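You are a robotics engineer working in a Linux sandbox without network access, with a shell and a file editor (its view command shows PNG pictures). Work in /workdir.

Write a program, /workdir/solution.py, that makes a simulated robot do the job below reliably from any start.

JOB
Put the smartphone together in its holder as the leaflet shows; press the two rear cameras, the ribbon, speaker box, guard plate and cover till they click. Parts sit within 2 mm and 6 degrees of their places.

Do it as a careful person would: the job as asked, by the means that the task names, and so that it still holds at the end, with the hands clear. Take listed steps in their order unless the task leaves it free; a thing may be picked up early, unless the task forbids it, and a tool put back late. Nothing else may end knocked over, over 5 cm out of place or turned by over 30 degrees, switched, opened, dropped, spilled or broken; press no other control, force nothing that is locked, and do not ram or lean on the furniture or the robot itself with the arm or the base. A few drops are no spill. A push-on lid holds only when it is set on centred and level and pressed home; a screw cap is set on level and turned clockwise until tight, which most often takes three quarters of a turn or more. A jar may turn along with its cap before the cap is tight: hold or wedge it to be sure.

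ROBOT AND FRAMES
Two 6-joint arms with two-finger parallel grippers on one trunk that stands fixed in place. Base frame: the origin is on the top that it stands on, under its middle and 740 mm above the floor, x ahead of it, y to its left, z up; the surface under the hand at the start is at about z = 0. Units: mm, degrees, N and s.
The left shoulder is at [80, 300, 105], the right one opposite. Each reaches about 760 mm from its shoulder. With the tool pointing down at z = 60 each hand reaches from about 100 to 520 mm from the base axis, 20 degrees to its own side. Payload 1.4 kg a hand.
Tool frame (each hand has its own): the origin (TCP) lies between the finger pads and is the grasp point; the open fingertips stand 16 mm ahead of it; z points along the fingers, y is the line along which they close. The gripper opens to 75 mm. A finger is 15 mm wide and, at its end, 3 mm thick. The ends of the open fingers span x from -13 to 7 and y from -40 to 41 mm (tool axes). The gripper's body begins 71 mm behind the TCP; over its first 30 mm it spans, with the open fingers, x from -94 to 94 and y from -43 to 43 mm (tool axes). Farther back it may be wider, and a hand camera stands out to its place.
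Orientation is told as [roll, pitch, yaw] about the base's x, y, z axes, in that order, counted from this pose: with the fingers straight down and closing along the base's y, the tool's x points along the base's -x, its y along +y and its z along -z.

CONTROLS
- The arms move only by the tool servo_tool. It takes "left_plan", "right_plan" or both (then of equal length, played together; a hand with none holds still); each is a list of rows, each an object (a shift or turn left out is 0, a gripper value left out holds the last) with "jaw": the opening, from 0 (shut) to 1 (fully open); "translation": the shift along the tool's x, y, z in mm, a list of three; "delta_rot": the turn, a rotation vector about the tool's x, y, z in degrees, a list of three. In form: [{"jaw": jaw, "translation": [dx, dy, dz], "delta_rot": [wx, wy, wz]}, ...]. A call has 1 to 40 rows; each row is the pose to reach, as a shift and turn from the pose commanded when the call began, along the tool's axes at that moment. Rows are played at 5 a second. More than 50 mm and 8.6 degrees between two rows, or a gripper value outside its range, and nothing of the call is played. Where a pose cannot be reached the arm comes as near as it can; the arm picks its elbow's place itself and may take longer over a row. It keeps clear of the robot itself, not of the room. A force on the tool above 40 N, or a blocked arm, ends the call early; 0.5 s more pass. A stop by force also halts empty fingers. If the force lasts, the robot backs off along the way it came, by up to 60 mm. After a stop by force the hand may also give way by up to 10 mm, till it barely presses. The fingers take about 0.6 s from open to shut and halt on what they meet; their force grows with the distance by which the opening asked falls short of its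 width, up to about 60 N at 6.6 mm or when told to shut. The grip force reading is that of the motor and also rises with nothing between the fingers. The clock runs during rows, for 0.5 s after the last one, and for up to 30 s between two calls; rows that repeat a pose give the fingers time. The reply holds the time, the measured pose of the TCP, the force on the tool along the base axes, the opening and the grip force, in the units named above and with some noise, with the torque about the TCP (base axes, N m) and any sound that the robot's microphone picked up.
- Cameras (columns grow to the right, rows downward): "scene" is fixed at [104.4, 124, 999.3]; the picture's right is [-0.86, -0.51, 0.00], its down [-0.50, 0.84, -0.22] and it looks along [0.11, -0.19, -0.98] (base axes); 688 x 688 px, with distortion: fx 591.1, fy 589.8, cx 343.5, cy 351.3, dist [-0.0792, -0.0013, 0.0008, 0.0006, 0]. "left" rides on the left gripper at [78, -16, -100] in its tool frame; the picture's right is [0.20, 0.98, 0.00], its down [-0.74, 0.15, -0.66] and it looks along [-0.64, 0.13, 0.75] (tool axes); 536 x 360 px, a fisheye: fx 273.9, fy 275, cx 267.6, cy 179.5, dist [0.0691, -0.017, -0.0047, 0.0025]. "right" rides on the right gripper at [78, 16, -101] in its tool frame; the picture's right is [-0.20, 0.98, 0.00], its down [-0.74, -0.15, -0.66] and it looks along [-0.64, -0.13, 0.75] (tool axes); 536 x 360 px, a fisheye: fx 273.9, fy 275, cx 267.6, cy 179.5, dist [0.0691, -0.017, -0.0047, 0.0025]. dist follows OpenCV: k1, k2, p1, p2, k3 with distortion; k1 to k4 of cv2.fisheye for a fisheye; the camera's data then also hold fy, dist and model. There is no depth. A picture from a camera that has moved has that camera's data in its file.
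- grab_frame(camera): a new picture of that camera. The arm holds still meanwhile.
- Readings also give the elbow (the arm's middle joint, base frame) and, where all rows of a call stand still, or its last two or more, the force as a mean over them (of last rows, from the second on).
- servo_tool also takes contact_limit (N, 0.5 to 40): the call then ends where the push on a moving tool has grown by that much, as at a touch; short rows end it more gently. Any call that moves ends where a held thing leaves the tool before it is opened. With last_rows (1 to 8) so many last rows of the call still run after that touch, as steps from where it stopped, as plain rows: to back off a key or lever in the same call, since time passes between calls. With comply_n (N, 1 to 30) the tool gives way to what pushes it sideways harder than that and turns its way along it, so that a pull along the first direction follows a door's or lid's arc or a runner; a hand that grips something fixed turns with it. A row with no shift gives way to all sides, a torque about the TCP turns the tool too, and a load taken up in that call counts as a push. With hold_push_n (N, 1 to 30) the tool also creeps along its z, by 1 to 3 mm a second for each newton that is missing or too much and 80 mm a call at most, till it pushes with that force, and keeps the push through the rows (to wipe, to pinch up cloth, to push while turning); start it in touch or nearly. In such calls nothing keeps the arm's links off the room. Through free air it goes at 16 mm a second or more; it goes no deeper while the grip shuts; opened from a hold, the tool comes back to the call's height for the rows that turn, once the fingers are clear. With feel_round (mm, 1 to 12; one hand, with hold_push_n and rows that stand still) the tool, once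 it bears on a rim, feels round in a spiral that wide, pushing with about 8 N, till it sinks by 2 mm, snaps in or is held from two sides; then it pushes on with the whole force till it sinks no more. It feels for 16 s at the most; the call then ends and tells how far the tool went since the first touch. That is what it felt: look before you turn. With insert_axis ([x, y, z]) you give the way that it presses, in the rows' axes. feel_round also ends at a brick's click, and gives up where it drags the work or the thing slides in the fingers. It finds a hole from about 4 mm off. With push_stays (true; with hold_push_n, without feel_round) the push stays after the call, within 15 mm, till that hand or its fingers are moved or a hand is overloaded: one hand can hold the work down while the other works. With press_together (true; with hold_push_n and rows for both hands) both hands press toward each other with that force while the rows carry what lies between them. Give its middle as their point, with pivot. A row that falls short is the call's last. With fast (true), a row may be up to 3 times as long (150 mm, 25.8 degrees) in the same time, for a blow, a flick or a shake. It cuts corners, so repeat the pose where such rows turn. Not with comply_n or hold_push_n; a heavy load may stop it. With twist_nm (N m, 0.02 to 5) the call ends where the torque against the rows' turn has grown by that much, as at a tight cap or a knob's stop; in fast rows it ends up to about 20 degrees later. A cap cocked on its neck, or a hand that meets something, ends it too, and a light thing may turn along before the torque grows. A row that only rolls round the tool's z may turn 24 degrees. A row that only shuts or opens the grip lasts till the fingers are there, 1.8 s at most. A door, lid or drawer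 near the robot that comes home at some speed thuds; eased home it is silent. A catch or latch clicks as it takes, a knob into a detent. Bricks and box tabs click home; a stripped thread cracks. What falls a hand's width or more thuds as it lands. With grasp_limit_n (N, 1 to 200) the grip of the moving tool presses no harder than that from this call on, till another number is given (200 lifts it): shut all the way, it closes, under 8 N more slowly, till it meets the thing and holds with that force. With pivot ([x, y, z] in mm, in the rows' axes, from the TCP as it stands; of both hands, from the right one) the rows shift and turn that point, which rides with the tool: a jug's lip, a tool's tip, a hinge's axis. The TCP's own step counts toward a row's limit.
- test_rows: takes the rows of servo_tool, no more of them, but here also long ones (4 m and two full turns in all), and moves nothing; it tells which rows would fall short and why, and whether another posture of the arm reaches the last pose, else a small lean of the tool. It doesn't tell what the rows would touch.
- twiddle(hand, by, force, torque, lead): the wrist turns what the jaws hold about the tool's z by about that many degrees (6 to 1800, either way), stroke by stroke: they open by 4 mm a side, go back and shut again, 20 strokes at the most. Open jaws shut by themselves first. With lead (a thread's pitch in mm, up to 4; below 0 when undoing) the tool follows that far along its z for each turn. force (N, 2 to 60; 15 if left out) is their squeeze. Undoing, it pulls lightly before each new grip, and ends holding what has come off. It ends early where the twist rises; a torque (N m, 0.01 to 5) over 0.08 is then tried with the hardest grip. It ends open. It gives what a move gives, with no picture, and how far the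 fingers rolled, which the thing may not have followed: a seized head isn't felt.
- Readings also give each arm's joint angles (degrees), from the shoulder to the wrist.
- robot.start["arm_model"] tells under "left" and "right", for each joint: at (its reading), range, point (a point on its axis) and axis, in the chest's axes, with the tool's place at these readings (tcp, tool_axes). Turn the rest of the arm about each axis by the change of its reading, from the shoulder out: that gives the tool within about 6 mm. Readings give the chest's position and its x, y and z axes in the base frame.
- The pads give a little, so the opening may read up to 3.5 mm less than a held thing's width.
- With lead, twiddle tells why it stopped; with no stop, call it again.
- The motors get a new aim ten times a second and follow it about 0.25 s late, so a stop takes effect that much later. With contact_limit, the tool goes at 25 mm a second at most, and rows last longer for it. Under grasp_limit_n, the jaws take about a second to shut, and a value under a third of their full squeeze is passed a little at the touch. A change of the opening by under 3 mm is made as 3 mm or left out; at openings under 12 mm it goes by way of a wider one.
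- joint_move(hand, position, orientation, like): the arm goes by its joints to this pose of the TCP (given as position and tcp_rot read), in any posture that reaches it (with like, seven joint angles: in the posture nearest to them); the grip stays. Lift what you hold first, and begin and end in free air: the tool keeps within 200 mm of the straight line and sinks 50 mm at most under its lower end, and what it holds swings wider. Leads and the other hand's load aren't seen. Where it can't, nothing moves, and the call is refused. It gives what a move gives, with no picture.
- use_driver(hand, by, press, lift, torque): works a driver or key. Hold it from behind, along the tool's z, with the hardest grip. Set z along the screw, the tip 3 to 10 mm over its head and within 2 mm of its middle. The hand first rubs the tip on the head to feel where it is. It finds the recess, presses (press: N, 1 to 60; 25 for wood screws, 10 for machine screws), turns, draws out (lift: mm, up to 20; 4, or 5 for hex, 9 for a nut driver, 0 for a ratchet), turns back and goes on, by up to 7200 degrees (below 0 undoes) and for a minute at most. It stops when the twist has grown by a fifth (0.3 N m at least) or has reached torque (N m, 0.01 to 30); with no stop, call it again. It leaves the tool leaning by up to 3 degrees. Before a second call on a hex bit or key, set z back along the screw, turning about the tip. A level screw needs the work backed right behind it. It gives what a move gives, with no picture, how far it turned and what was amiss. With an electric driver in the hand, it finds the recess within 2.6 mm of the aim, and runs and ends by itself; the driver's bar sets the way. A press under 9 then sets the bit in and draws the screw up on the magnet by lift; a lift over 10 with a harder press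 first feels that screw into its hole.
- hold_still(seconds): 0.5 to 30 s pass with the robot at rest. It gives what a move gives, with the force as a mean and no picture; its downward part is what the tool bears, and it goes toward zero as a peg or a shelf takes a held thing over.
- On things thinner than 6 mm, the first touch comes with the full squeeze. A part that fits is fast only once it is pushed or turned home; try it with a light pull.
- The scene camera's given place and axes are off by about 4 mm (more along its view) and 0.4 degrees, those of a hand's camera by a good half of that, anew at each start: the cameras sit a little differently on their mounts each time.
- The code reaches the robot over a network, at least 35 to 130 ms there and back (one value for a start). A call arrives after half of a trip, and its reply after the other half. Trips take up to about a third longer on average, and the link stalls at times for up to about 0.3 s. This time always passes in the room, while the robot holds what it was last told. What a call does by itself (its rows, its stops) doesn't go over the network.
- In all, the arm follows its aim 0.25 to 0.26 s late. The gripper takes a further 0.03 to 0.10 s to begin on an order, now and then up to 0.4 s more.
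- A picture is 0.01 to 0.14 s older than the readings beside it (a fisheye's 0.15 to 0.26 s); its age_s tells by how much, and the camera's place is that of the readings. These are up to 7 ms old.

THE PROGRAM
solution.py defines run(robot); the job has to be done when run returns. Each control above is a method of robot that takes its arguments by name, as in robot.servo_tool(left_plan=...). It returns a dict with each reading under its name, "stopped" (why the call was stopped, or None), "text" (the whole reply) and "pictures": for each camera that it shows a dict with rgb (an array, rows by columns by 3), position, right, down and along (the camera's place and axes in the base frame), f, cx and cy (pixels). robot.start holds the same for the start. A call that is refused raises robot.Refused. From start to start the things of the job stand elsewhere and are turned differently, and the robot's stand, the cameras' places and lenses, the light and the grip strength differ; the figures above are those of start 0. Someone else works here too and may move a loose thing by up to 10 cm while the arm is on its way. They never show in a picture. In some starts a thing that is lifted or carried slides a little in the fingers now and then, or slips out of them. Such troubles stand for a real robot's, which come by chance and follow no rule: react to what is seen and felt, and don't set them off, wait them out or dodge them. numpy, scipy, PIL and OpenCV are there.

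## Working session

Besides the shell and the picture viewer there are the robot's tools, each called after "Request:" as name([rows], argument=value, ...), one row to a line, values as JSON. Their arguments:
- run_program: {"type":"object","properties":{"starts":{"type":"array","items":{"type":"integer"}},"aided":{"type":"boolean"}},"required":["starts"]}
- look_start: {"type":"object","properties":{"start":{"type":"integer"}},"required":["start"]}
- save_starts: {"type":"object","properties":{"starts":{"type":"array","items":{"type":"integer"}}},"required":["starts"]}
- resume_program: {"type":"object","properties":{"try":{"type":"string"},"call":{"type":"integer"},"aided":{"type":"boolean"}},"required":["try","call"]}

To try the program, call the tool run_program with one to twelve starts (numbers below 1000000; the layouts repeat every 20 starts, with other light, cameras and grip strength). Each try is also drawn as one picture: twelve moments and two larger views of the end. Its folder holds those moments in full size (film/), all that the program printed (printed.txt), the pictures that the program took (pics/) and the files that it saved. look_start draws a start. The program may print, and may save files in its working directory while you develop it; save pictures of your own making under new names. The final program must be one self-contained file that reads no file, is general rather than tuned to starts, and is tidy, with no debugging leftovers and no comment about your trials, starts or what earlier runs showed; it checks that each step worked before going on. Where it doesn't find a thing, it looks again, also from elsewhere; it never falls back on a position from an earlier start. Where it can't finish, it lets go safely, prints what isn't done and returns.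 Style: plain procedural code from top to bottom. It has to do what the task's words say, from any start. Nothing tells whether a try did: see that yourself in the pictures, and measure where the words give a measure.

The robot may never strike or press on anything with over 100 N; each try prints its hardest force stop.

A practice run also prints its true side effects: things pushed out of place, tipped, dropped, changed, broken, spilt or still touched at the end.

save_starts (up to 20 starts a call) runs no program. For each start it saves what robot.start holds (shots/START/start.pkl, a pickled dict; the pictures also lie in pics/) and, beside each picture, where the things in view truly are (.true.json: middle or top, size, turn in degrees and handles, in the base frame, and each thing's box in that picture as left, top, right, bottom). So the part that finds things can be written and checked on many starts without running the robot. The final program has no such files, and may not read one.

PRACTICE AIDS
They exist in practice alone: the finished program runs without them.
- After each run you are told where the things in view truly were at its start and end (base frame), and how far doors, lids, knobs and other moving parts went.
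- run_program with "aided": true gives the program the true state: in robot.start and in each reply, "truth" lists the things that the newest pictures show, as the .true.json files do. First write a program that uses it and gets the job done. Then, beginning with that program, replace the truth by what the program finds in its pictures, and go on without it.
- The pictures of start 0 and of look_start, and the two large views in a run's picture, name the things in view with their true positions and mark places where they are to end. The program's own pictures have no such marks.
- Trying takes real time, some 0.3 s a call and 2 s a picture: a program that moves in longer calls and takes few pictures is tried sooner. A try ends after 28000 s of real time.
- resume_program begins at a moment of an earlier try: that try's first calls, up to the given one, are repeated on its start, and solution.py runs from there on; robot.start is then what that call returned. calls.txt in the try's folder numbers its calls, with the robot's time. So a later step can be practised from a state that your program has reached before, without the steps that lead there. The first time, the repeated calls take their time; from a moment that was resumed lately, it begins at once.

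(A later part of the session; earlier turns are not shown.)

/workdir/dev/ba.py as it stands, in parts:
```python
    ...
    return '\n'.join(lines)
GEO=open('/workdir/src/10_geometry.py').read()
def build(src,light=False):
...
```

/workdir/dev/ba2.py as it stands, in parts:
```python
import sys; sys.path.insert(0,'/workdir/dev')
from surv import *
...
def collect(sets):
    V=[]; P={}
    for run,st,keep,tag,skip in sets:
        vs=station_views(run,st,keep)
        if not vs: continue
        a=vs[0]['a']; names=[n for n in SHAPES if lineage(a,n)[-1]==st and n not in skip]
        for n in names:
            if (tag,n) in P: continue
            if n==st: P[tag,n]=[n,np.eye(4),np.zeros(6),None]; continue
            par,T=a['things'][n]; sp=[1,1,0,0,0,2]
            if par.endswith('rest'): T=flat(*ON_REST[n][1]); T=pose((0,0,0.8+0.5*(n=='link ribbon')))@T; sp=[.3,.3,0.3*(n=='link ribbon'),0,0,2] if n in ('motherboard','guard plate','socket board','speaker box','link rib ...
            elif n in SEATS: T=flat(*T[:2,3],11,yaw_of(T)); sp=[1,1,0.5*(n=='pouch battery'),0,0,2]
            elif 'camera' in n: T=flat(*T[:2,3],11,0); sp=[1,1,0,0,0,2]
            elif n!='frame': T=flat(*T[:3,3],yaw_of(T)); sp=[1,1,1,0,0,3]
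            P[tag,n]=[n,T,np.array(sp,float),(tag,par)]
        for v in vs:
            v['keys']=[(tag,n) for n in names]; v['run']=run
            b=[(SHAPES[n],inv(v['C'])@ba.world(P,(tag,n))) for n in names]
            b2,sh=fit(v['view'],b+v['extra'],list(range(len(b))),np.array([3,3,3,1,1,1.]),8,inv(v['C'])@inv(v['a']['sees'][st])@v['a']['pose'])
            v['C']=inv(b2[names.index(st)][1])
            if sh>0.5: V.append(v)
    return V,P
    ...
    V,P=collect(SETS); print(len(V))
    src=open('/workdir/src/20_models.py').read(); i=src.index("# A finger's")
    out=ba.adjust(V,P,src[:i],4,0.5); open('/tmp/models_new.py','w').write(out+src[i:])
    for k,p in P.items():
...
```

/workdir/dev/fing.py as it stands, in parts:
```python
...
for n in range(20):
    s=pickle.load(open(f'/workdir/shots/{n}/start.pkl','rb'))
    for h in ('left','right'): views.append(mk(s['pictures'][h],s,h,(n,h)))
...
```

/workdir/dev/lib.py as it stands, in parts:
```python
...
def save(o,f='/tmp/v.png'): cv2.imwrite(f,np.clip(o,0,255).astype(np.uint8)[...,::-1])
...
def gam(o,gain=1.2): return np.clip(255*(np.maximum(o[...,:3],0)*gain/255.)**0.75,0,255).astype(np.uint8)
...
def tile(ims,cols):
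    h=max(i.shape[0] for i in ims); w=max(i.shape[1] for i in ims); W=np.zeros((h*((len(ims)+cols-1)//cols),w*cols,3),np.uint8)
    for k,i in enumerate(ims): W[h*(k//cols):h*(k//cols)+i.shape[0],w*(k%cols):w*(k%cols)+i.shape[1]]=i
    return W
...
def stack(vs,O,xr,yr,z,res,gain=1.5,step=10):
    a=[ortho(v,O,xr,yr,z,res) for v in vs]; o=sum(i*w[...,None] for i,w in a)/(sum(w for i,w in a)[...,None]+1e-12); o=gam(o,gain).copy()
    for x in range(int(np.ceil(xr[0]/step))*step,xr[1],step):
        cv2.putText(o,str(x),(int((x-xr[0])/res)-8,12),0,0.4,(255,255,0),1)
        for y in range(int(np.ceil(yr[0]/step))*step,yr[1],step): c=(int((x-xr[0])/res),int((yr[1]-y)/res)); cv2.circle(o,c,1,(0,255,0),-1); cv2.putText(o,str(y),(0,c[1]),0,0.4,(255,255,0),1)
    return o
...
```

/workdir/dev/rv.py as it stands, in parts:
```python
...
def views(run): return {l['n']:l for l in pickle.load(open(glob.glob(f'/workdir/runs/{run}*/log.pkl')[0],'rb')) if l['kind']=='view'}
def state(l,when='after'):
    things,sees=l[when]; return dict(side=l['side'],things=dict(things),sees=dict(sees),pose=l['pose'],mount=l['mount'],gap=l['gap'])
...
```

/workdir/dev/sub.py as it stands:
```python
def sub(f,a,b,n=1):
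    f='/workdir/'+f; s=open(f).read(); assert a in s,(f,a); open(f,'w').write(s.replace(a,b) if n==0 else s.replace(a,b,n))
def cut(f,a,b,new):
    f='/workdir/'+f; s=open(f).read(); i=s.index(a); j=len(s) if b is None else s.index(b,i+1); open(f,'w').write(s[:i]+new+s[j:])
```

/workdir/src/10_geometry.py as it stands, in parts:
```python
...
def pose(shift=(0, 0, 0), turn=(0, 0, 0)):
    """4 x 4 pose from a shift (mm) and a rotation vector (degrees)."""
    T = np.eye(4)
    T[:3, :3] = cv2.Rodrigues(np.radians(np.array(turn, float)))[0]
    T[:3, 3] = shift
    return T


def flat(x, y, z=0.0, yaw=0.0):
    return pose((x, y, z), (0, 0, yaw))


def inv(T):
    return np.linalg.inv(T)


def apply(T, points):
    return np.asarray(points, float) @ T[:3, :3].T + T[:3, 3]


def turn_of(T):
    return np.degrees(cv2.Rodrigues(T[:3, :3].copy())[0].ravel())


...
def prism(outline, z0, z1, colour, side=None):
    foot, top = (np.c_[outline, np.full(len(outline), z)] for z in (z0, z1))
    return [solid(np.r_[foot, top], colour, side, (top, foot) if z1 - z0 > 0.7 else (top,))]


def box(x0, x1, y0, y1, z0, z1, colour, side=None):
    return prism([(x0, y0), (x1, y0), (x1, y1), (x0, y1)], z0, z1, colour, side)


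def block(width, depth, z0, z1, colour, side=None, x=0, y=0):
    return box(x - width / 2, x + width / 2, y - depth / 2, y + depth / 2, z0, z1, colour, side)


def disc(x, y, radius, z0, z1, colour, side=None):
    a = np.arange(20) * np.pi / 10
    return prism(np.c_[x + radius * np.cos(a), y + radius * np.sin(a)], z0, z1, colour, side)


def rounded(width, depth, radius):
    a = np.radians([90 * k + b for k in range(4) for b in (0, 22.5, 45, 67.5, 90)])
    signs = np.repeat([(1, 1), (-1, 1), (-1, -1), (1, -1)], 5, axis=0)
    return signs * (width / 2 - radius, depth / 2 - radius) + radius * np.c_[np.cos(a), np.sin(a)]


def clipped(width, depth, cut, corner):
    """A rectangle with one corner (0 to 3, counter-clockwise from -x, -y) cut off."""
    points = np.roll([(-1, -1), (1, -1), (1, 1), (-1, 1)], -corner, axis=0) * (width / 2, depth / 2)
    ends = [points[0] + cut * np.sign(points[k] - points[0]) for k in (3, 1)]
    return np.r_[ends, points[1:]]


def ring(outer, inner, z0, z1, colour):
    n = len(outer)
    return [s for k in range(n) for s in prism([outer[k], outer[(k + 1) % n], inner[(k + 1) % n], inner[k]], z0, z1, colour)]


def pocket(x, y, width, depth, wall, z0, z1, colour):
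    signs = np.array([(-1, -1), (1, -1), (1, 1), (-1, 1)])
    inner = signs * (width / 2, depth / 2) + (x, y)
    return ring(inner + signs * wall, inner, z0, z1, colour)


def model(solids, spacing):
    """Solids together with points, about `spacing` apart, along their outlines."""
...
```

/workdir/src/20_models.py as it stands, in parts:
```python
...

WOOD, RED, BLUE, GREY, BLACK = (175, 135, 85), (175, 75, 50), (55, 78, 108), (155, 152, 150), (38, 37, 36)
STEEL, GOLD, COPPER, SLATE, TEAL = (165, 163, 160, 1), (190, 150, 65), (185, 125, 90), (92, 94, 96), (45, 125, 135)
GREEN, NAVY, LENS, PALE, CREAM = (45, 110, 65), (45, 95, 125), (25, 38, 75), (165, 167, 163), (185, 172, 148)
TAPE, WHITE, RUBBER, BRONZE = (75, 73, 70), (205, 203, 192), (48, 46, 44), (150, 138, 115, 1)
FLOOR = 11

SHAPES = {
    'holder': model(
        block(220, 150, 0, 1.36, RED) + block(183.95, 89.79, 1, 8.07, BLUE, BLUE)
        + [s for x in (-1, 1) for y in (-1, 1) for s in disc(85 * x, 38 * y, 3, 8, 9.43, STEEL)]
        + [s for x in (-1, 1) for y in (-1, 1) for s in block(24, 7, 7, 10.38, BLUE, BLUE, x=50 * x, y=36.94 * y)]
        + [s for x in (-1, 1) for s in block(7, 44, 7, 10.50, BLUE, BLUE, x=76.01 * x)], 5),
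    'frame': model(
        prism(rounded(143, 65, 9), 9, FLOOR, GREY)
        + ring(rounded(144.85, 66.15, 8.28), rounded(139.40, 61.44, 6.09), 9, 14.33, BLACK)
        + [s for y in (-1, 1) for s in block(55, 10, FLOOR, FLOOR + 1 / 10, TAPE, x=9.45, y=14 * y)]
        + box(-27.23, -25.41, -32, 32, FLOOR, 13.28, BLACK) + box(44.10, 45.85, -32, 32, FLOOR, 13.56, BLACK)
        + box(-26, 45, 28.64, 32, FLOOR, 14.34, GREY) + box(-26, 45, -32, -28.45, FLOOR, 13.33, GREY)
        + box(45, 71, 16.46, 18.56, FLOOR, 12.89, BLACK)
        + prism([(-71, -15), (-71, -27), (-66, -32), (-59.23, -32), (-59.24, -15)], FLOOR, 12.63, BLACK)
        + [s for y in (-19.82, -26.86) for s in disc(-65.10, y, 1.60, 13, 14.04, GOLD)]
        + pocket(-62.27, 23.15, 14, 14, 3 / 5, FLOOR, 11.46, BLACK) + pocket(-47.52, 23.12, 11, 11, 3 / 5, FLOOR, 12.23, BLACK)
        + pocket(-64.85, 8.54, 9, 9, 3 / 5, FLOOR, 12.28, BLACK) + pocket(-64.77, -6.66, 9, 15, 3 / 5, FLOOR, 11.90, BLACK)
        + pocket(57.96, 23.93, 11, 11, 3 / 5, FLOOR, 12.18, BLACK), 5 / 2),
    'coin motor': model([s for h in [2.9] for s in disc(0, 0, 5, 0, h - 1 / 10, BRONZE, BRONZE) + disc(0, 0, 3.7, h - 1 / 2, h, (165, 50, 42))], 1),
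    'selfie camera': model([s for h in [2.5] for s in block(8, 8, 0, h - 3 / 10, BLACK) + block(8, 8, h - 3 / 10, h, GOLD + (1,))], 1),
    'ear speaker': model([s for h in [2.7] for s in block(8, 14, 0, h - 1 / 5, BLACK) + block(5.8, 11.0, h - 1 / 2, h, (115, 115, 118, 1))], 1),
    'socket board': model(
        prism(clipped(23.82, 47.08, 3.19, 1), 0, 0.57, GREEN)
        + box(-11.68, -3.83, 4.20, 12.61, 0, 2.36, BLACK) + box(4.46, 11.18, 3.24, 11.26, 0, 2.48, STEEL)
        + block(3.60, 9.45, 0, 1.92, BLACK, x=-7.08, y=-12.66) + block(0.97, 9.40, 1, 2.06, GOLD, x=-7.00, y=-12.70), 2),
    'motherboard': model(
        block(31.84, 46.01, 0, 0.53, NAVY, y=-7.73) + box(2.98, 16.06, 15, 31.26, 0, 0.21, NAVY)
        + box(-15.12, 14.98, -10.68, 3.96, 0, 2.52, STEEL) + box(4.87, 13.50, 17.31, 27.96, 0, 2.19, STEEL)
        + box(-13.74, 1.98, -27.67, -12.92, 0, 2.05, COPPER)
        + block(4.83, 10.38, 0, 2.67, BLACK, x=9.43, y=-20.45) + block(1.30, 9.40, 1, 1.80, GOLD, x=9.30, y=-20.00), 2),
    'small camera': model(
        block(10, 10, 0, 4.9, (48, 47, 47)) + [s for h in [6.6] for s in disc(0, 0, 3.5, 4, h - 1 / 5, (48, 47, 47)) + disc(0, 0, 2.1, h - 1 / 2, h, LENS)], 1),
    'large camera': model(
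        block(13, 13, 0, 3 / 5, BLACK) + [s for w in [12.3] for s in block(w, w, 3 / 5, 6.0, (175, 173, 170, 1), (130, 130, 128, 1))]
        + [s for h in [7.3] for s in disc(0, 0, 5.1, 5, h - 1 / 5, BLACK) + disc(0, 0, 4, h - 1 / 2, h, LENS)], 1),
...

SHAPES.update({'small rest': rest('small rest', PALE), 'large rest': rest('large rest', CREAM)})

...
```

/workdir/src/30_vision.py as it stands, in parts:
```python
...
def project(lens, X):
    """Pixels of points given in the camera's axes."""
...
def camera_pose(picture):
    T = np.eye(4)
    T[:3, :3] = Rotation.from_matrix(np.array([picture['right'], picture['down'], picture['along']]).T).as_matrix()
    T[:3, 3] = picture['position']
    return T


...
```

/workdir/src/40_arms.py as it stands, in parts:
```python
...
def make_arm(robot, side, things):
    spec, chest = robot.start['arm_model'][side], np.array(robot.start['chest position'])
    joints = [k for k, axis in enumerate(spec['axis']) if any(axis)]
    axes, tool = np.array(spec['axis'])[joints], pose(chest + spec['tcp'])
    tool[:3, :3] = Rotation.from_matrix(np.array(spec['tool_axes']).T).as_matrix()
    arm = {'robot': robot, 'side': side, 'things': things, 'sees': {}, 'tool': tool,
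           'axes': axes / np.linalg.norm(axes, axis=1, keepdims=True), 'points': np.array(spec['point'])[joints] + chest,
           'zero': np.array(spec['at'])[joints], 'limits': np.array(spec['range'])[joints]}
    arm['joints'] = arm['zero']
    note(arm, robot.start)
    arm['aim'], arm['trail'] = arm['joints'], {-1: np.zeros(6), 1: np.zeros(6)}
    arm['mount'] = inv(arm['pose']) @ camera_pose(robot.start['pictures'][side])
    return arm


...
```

View /tmp/v.png

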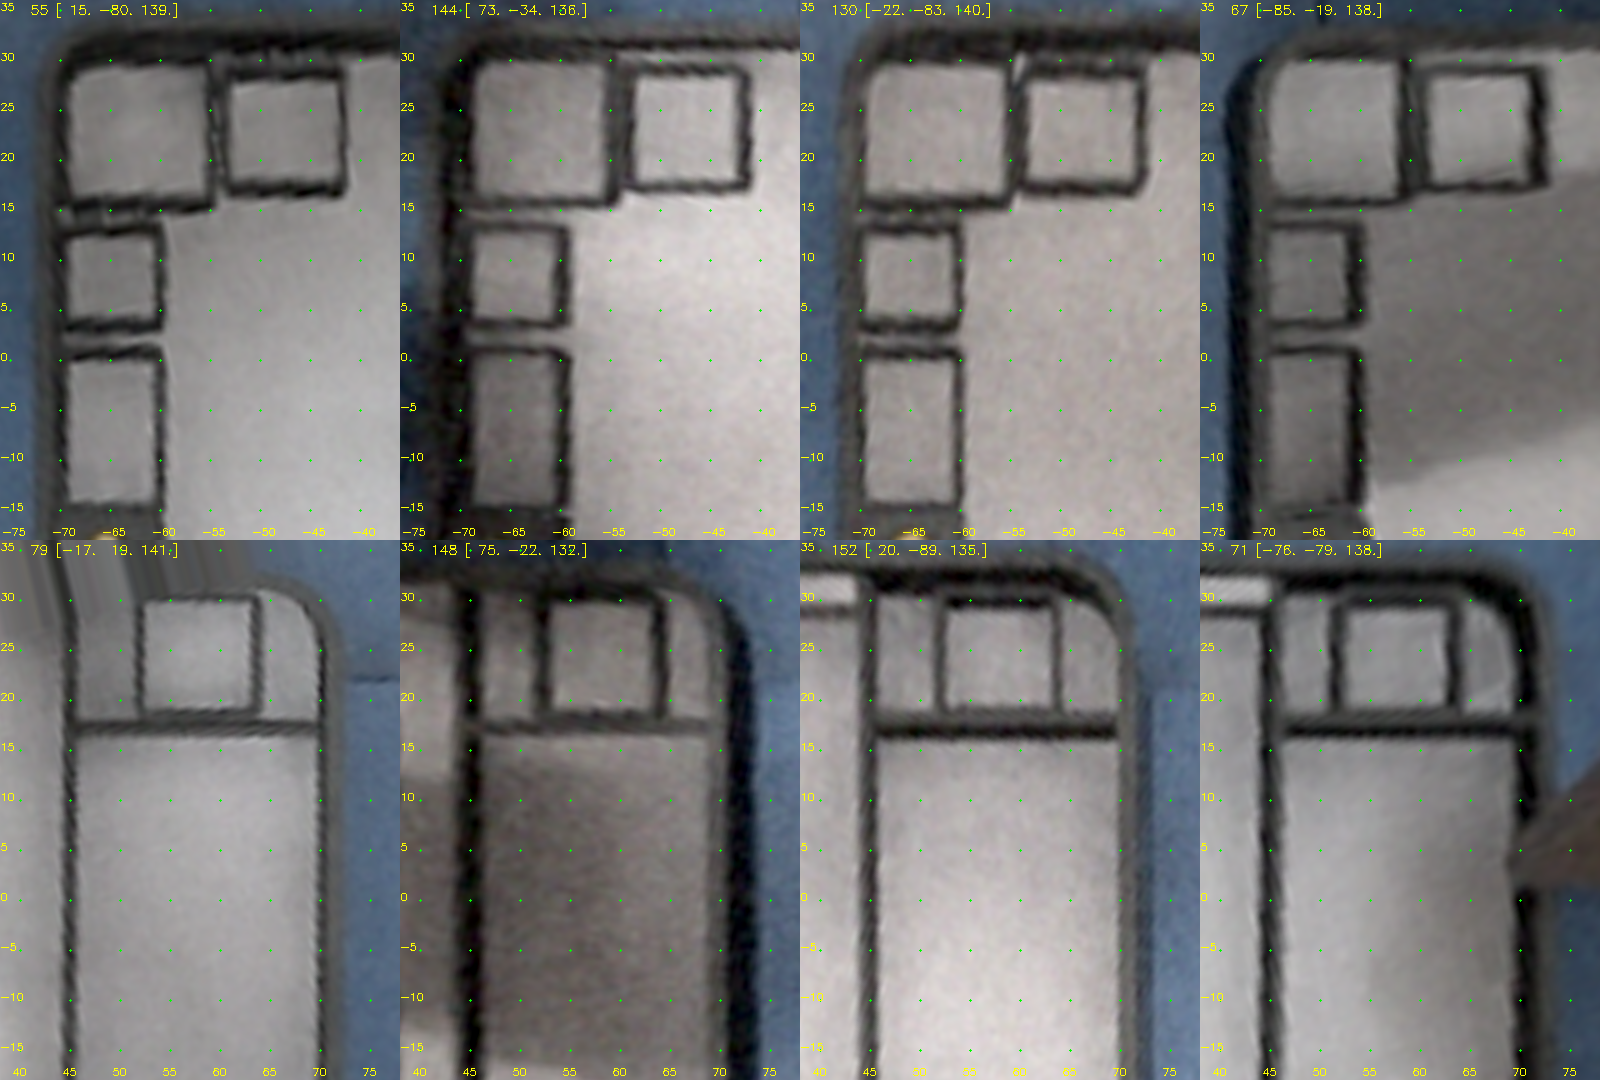

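```bash
cd /workdir; python - <<'E'
import sys,re; sys.path.insert(0,'/workdir/dev')
from sub import *
f='src/20_models.py'
cut(f,"WOOD, RED","SHAPES.update",'''WOOD, RED, BLUE, GREY, BLACK = (175, 135, 85), (175, 75, 50), (55, 78, 108), (155, 152, 150), (38, 37, 36)
STEEL, GOLD, COPPER, SLATE, TEAL = (165, 163, 160, 1), (190, 150, 65), (185, 125, 90), (92, 94, 96), (45, 125, 135)
GREEN, NAVY, LENS, PALE, CREAM = (45, 110, 65), (45, 95, 125), (30, 42, 85), (165, 167, 163), (185, 172, 148)
TAPE, WHITE, RUBBER, BRONZE = (75, 73, 70), (205, 203, 192), (48, 46, 44), (150, 138, 115, 1)
DARK, SHADE = (54, 53, 52), (27, 26, 26)
FLOOR = 11
# The pockets of the frame: x, y, width and depth.
POCKETS = {'large camera': (-62.3, 23.2, 14, 14), 'small camera': (-47.6, 23.2, 11, 11), 'coin motor': (58.0, 24.4, 11, 11),
           'selfie camera': (-64.9, 8.6, 9, 9), 'ear speaker': (-64.9, -6.7, 9, 15)}

SHAPES = {
    'holder': model(
        block(220, 150, 0, 1.2, RED) + block(183.9, 89.8, 1, 7.9, BLUE, BLUE)
        + [s for x in (-1, 1) for y in (-1, 1) for s in disc(85 * x, 38 * y, 3, 8, 9.4, STEEL)]
        + [s for x in (-1, 1) for y in (-1, 1) for s in block(24, 7, 7, 10.4, BLUE, BLUE, x=50 * x, y=36.9 * y)]
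        + [s for x in (-1, 1) for s in block(7, 44, 7, 10.4, BLUE, BLUE, x=76 * x)], 5),
    'frame': model(
        prism(rounded(143, 65, 9), 9, FLOOR, GREY)
        + ring(rounded(144.3, 66.1, 8.1), rounded(139.8, 61.8, 6.1), 9, 14.5, DARK, SHADE)
        + [s for y in (-1, 1) for s in block(55, 10, FLOOR, FLOOR + 1 / 10, TAPE, x=9.5, y=14 * y)]
        + box(-27.0, -25.6, -32, 32, FLOOR, 13.4, DARK, SHADE) + box(44.4, 45.7, -32, 32, FLOOR, 13.5, DARK, SHADE)
        + box(-26, 45, 28.6, 32, FLOOR, 13.6, GREY) + box(-26, 45, -32, -28.5, FLOOR, 13.4, GREY)
        + box(45, 71, 16.7, 18, FLOOR, 13.2, DARK, SHADE)
        + prism([(-71, -15), (-71, -27), (-66, -32), (-59.4, -32), (-59.4, -15)], FLOOR, 12.8, DARK, SHADE)
        + [s for y in (-19.8, -26.9) for s in disc(-65.1, y, 1.7, 12, 14.0, GOLD)]
        + [s for place in POCKETS.values() for s in pocket(*place, 0.7, FLOOR, 12.2, DARK, SHADE)], 5 / 2),
    'coin motor': model(disc(0, 0, 5, 0, 2.6, BRONZE, BRONZE) + disc(0, 0, 3.7, 2.2, 2.7, (165, 50, 42)), 1),
    'selfie camera': model(block(8, 8, 0, 2.4, BLACK) + block(8, 8, 2.4, 2.7, GOLD + (1,)), 1),
    'ear speaker': model(block(8, 14, 0, 2.5, BLACK) + block(5.7, 11, 2.2, 2.7, (115, 115, 118, 1)), 1),
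    'socket board': model(
        prism(clipped(23.7, 47, 3.2, 1), 0, 0.6, GREEN)
        + box(-11.6, -4, 4.3, 12.5, 0, 2.3, BLACK) + box(4.4, 11.3, 3.2, 11.3, 0, 2.5, STEEL)
        + block(4.2, 9.7, 0, 1.9, BLACK, x=-7.1, y=-12.6) + block(1.1, 9.4, 1.5, 2, GOLD, x=-7.1, y=-12.6), 2),
    'motherboard': model(
        block(31.7, 45.9, 0, 0.5, NAVY, y=-7.8) + box(2.8, 15.9, 15, 31, 0, 0.5, NAVY)
        + box(-15.2, 15, -10.7, 4, 0, 2.4, STEEL) + box(4.8, 13.5, 17.2, 28, 0, 2.1, STEEL)
        + box(-13.8, 2, -27.8, -12.7, 0, 2.1, COPPER)
        + block(4.6, 10.4, 0, 2.2, BLACK, x=9.4, y=-20.2) + block(1.2, 9.4, 1.8, 2.3, GOLD, x=9.4, y=-20.2), 2),
    'small camera': model(
        block(10, 10, 0, 5, DARK, SHADE) + disc(0, 0, 3.6, 4, 6.4, DARK, SHADE) + disc(0, 0, 2.3, 6.1, 6.6, LENS), 1),
    'large camera': model(
        block(13, 13, 0, 0.6, BLACK) + block(12.3, 12.3, 0.6, 5.8, (175, 173, 170, 1), (130, 130, 128, 1))
        + disc(0, 0, 5.3, 5, 7, BLACK) + disc(0, 0, 4, 6.7, 7.2, LENS), 1),
    'pouch battery': model(
        block(68.4, 55.4, 0, 3.75, (160, 165, 168, 1)) + box(-34.3, -26.5, -27.9, 27.9, 0, 3.8, (200, 170, 35))
        + box(-33.5, -28.5, 12.1, 21.1, 3.6, 4.2, BLACK), 3),
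    'link ribbon': model(
        block(80, 10.1, 1, 1.4, (180, 115, 60))
        + [s for x in (-1, 1) for s in block(5.7, 11.1, -0.5, 1.4, WHITE, BLACK, x=42.5 * x)], 2),
    'guard plate': model(
        prism(clipped(31.7, 45.4, 4.2, 0), 0, 1.1, SLATE)
        + box(-11.1, 11.9, -18.1, -5.1, 1, 1.4, COPPER) + pocket(4, 8, 14.3, 14.3, 0.7, 0, 2.3, BLACK), 2),
    'speaker box': model(
        prism(clipped(23.7, 42.9, 4.5, 2), 0, 1.75, (48, 47, 45)) + box(-6.4, 7.5, 2, 17, 1.6, 2.2, STEEL)
        + [s for x in (-1, 1) for s in disc(7 * x, -17, 1.5, 1.6, 2.2, GOLD)], 2),
    'finger reader': model(disc(0, 0, 6.1, 0, 2.2, STEEL) + disc(0, 0, 5.7, 1.9, 2.4, WHITE), 1),
    'rear cover': model(
        prism(rounded(146.8, 68.9, 9.3), 0, 6.8, TEAL, (28, 62, 62))
        + prism(rounded(32.1, 17.4, 3.4) + (-55.5, 23.3), 6, 8.4, BLACK)
        + disc(-62.3, 23.3, 5.6, 8.2, 8.8, STEEL) + disc(-62.3, 23.3, 4.4, 8.3, 8.9, LENS)
        + disc(-47.5, 23.3, 4.2, 8.2, 8.8, STEEL) + disc(-47.5, 23.3, 3.1, 8.3, 8.9, LENS), 3),
}
# Each part's rest, its place there, and the size and offset of the pedestal under it.
ON_REST = {
    'coin motor': ('large rest', (52, 70, 11.8), (5.1, 5.1, 0)),
    'socket board': ('large rest', (-41.9, -15.2, 11.8), (14.3, 29.4, 0.2)),
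    'pouch battery': ('large rest', (-32, 70, 11.8), (47.5, 36.9, 0)),
    'link ribbon': ('large rest', (0, -85, 10.5), (65.1, 6.4, 0)),
    'speaker box': ('large rest', (38, -14.9, 11.8), (14.2, 27.6, 0)),
    'selfie camera': ('small rest', (0, -15, 11.8), (4.1, 4.1, 0)),
    'ear speaker': ('small rest', (-55, -15, 11.8), (4.1, 8.4, 0)),
    'motherboard': ('small rest', (-42.2, 71, 11.8), (19.3, 31.5, -5.7)),
    'small camera': ('small rest', (35, -80, 11.8), (6, 6, 0)),
    'large camera': ('small rest', (-40, -80, 11.8), (8.2, 8.2, 0)),
    'guard plate': ('small rest', (38, 68, 11.8), (19.5, 30.9, 1.1)),
    'finger reader': ('small rest', (55, -15, 11.8), (7.1, 7.1, 0)),
}


def rest(name, colour):
    pedestals = [block(width, depth, 4, 11, colour, x=x, y=y + offset)[0]
                 for where, (x, y, _), (width, depth, offset) in ON_REST.values() if where == name]
    return model(block(169.1, 229.1, 0, 4, colour) + pedestals, 3)


''')
g='src/10_geometry.py'
sub(g,"def ring(outer, inner, z0, z1, colour):","def ring(outer, inner, z0, z1, colour, side=None):")
sub(g,"for s in prism([outer[k], outer[(k + 1) % n], inner[(k + 1) % n], inner[k]], z0, z1, colour)]","for s in prism([outer[k], outer[(k + 1) % n], inner[(k + 1) % n], inner[k]], z0, z1, colour, side)]")
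sub(g,"def pocket(x, y, width, depth, wall, z0, z1, colour):","def pocket(x, y, width, depth, wall, z0, z1, colour, side=None):")
sub(g,"inner, z0, z1, colour)\n\n\ndef model","inner, z0, z1, colour, side)\n\n\ndef model")
sub('dev/ba2.py',"T=pose((0,0,0.8+0.5*(n=='link ribbon')))@T; ","")
sub('dev/ba2.py',"4,0.5); open","4,0.5,lambda l:any(w in l for w in ('DARK, SHADE','GREY)','GOLD)]','TAPE','POCKETS =',\"'selfie camera': (-64\")) and 'block(10, 10' not in l); open")
E
python dev/ba2.py | grep -v "^('[ac]'"; diff /tmp/models_new.py src/20_models.py | grep '^<' | grep -E "DARK|GREY|TAPE|\(-6[24]"
```

```text
142
iter 0 share 0.76 mad 0.179 119105
iter 1 share 0.8 mad 0.168 121445
iter 2 share 0.8 mad 0.168 121299
iter 3 share 0.8 mad 0.168 121231
('b', 'frame') [-1.09  0.33  0.    0.02  0.   -0.47]
('d', 'frame') [ 0.24 -0.37  0.05  0.01  0.06  0.09]
('d', 'coin motor') [57.92 23.9  11.   -0.    0.   -0.02]
('d', 'selfie camera') [-65.21   8.4   11.    -0.    -0.     1.9 ]
('d', 'ear speaker') [-64.95  -7.07  11.    -0.     0.    -0.26]
('d', 'socket board') [57.78 -7.58 11.    0.   -0.   -0.02]
('d', 'motherboard') [-43.56  -0.4   11.     0.    -0.    -0.09]
('d', 'small camera') [-47.59  23.26  11.     0.    -0.     1.09]
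('d', 'large camera') [-62.31  23.34  11.     0.     0.    -0.5 ]
('d', 'pouch battery') [ 9.78  0.   11.01  0.   -0.    0.11]
('d', 'link ribbon') [  8.54 -19.88  14.52   0.     0.     1.6 ]
< POCKETS = {'large camera': (-62.21, 23.08, 14, 14), 'small camera': (-47.48, 23.17, 11, 11), 'coin motor': (58.02, 24.05, 11, 11),
<            'selfie camera': (-64.79, 8.58, 9, 9), 'ear speaker': (-64.70, -6.74, 9, 15)}
<         + ring(rounded(144.34, 66.02, 8.05), rounded(140.00, 61.75, 6.09), 9, 14.73, DARK, SHADE)
<         + [s for y in (-1, 1) for s in block(55, 10, FLOOR, FLOOR + 1 / 10, TAPE, x=9.50, y=14 * y)]
<         + box(-27.10, -25.43, -32, 32, FLOOR, 13.27, DARK, SHADE) + box(44.20, 45.81, -32, 32, FLOOR, 13.53, DARK, SHADE)
<         + box(-26, 45, 28.63, 32, FLOOR, 14.13, GREY) + box(-26, 45, -32, -28.47, FLOOR, 13.27, GREY)
<         + box(45, 71, 16.48, 18, FLOOR, 13.49, DARK, SHADE)
<         + prism([(-71, -15), (-71, -27), (-66, -32), (-59.24, -32), (-59.25, -15)], FLOOR, 12.89, DARK, SHADE)
<         + [s for place in POCKETS.values() for s in pocket(*place, 0.65, FLOOR, 11.96, DARK, SHADE)], 5 / 2),
<         block(10, 10, 0, 5, DARK, SHADE) + disc(0, 0, 3.60, 4, 6.40, DARK, SHADE) + disc(0, 0, 2.30, 6.10, 6.60, LENS), 1),
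<         + disc(-62.30, 23.30, 5.60, 8.20, 8.80, STEEL) + disc(-62.30, 23.30, 4.40, 8.30, 8.90, LENS)
```

```bash
cd /workdir; python - <<'E'
import sys,re; sys.path.insert(0,'/workdir/dev')
from sub import *
f='src/20_models.py'
cut(f,"POCKETS = ","SHAPES = {","""POCKETS = {'large camera': (-62.3, 23.2, 14, 14), 'small camera': (-47.5, 23.2, 11, 11), 'coin motor': (58, 24.2, 11, 11),
           'selfie camera': (-64.8, 8.6, 9, 9), 'ear speaker': (-64.8, -6.7, 9, 15)}

""")
sub(f,"rounded(144.3, 66.1, 8.1), rounded(139.8, 61.8, 6.1), 9, 14.5","rounded(144.3, 66, 8.1), rounded(140, 61.8, 6.1), 9, 14.7")
sub(f,"box(-27.0, -25.6, -32, 32, FLOOR, 13.4","box(-27.1, -25.5, -32, 32, FLOOR, 13.4"); sub(f,"box(44.4, 45.7","box(44.3, 45.8"); sub(f,"box(45, 71, 16.7, 18, FLOOR, 13.2","box(45, 71, 16.5, 18, FLOOR, 13.4")
sub(f,"0.7, FLOOR, 12.2, DARK, SHADE)], 5 / 2)","0.65, FLOOR, 12.1, DARK, SHADE)], 2.5)"); sub(f,"FLOOR + 1 / 10","FLOOR + 0.1")
E
cat dev/tr.py; grep -n -i -A8 "^guard" runs/016_start0/printed.txt | tail -3; grep pressed runs/016_start0/printed.txt; python - <<'E'
import sys; sys.path.insert(0,'/workdir/dev')
from rv import *
V=views('018')
for n,l in V.items():
    if n<141 or 'after' not in l: continue
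    a=state(l); T=inv(where(a,'frame')@flat(0,0,11.5))@where(a,'rear cover'); print(n,np.r_[T[:3,3],turn_of(T)].round(2),'q',l['joints'].round(2),'lag',(l['aim']-l['joints']).round(2))
E
```

```text
"""trace: python dev/tr.py RUN from to station -> tip pose in station per view"""
import sys; sys.path.insert(0,'/workdir/dev')
from rv import *
L=pickle.load(open(glob.glob(f'/workdir/runs/{sys.argv[1]}*/log.pkl')[0],'rb')); lo,hi=int(sys.argv[2]),int(sys.argv[3])
for l in L:
    if l['kind']=='call': last=l
    elif lo<=l['n']<=hi:
        a=state(l); st=sys.argv[4] if len(sys.argv)>4 else nearest(a); T=inv(where(a,st))@a['pose']@pose((0,0,TIP))@DOWN; s=l['side']
        print(l['n'],s[0],len(last['kw'].get(s+'_plan',[])),'tip',T[:3,3],'tilt',turn_of(T@flat(0,0,0,-yaw_of(T)))[:2],'yaw %.1f'%yaw_of(T),'gap',l['gap'],'d',(l['aim']-l['joints']).round(1),'F',np.round(last['rep'].get(s+'_mean force',last['rep'][s+'_contact_force'])),'fr',a['things']['frame'][1][:2,3])
19-  over 0.73  [-0.04 -0.3   0.19  0.26  1.37  0.09] 49
20-  up 3.9
21-  brought True [-0.1   0.02 -0.36  0.13 -0.4  -0.04] 63
  pressed 0.91 [-1.12  0.44  0.63  0.61  0.3   2.04] 16
  pressed 0.78 [-1.42 -2.27 -0.13  0.1   1.16 -1.64] 32
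  pressed 0.58 [-0.04  0.48 -0.11 -0.29 -0.33  1.14] 80
  pressed 0.69 [ 0.19 -0.12  0.75 -0.2  -0.53 -0.17] 122
142 [ 0.83 -0.08 14.42 -0.05  0.12 -0.18] q [ 52.32  26.88  89.67  64.12  88.87 -38.99] lag [ 0.43  1.06 -0.89  0.35  0.88  0.68]
144 [ 0.09 -1.36  6.34  0.14 -0.06  0.12] q [ 52.65  27.34  90.92  62.36  89.09 -38.86] lag [ 0.25  1.25 -1.13  0.56  0.75  0.55]
146 [ 0.36 -0.23  6.31  0.41 -0.07  0.31] q [ 52.59  27.27  90.93  62.22  89.32 -39.01] lag [ 0.06  0.06 -0.02  0.5   0.79  0.88]
148 [-0.74  0.49  6.14  0.6   0.14  0.08] q [ 52.54  27.36  90.82  62.03  89.27 -38.87] lag [ 0.11 -0.02  0.1   0.6   0.16  0.92]
150 [-1.78  0.67  5.94  0.62  0.11  0.07] q [ 52.65  27.24  90.97  61.85  89.29 -38.75] lag [ 0.    0.09 -0.05  0.92  0.14  0.21]
152 [ 0.72 -0.28  6.33  0.54 -0.25  0.11] q [ 52.56  27.2   91.06  62.41  89.51 -38.84] lag [ 0.09  0.14 -0.14  0.64  0.73  0.29]
154 [ 0.52 -0.42  6.33  0.54 -0.24 -0.18] q [ 52.62  27.29  90.95  62.26  89.38 -38.48] lag [ 0.03  0.05 -0.04  0.66  0.18  0.64]
156 [ 0.63 -0.51  6.36  0.52 -0.23 -0.21] q [ 52.65  27.33  90.89  62.36  89.44 -38.45] lag [-0.    0.01  0.03  0.47  0.12  0.5 ]
158 [ 1.26 -1.05  6.54  0.44 -0.37 -0.26] q [ 52.71  27.32  90.87  62.52  89.43 -38.39] lag [-0.06  0.01  0.05  0.19  0.14  0.33]
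160 [-0.14  0.4   6.35  0.59 -0.07  0.19] q [ 52.71  27.29  90.89  62.13  89.48 -38.89] lag [-0.06  0.05  0.03  0.35  0.09  0.68]
162 [-0.69  0.3   6.19  0.27  0.34  0.1 ] q [ 52.47  27.23  90.98  61.97  88.99 -39.03] lag [ 0.37  1.46 -1.41  1.    0.8   0.73]
164 [ 0.8  -0.47  6.44  0.16  0.13  0.16] q [ 52.41  27.24  90.88  62.4   88.89 -39.1 ] lag [ 0.06 -0.01  0.1   0.31  0.11  0.07]
166 [-1.01  0.79  6.18  0.37  0.52  0.01] q [ 52.35  27.2   90.94  61.88  88.87 -38.96] lag [0.13 0.03 0.04 0.67 0.13 0.64]
168 [ 0.6  -0.45  6.41  0.17  0.17  0.04] q [ 52.39  27.27  90.87  62.39  88.89 -38.92] lag [ 0.08 -0.04  0.11  0.37  0.11  0.  ]
170 [-0.93  0.63  6.15  0.33  0.45 -0.01] q [ 52.4   27.15  91.03  61.84  88.87 -38.91] lag [ 0.08  0.08 -0.06  0.8   0.13 -0.  ]
172 [ 0.67 -0.57  6.35  0.14  0.14  0.05] q [ 52.37  27.22  90.99  62.32  88.89 -39.03] lag [ 0.1   0.01 -0.01  0.49  0.11  0.12]
174 [-0.35  0.17  6.17  0.32  0.35  0.01] q [ 52.41  27.18  90.99  62.    88.85 -39.  ] lag [ 0.07  0.05 -0.01  0.67  0.14  0.09]
```

```bash
cd /workdir; python - <<'E'
import sys; sys.path.insert(0,'/workdir/dev')
from lib import *
ims=[]
for n in range(20):
    p=pickle.load(open(f'shots/{n}/start.pkl','rb'))['pictures']['scene']; C=camera_pose(p)
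    x,y=np.meshgrid(np.arange(700,-100,-4.),np.arange(750,-850,-4.),indexing='ij'); X=apply(inv(C),np.stack([x,y,x*0],-1)); uv=project(p,X)
    im=cv2.remap(p['rgb'],uv[...,0].astype(np.float32),uv[...,1].astype(np.float32),cv2.INTER_LINEAR); im=gam(im,1.1).copy(); cv2.putText(im,str(n),(3,14),0,0.5,(255,255,0),1)
    for s in (1,-1): cv2.circle(im,(int((750-s*472)/4),int((700-200)/4)),4,(0,255,0),1)
    ims.append(im)
save(tile(ims,4))
E
```

```text
(no output)
```

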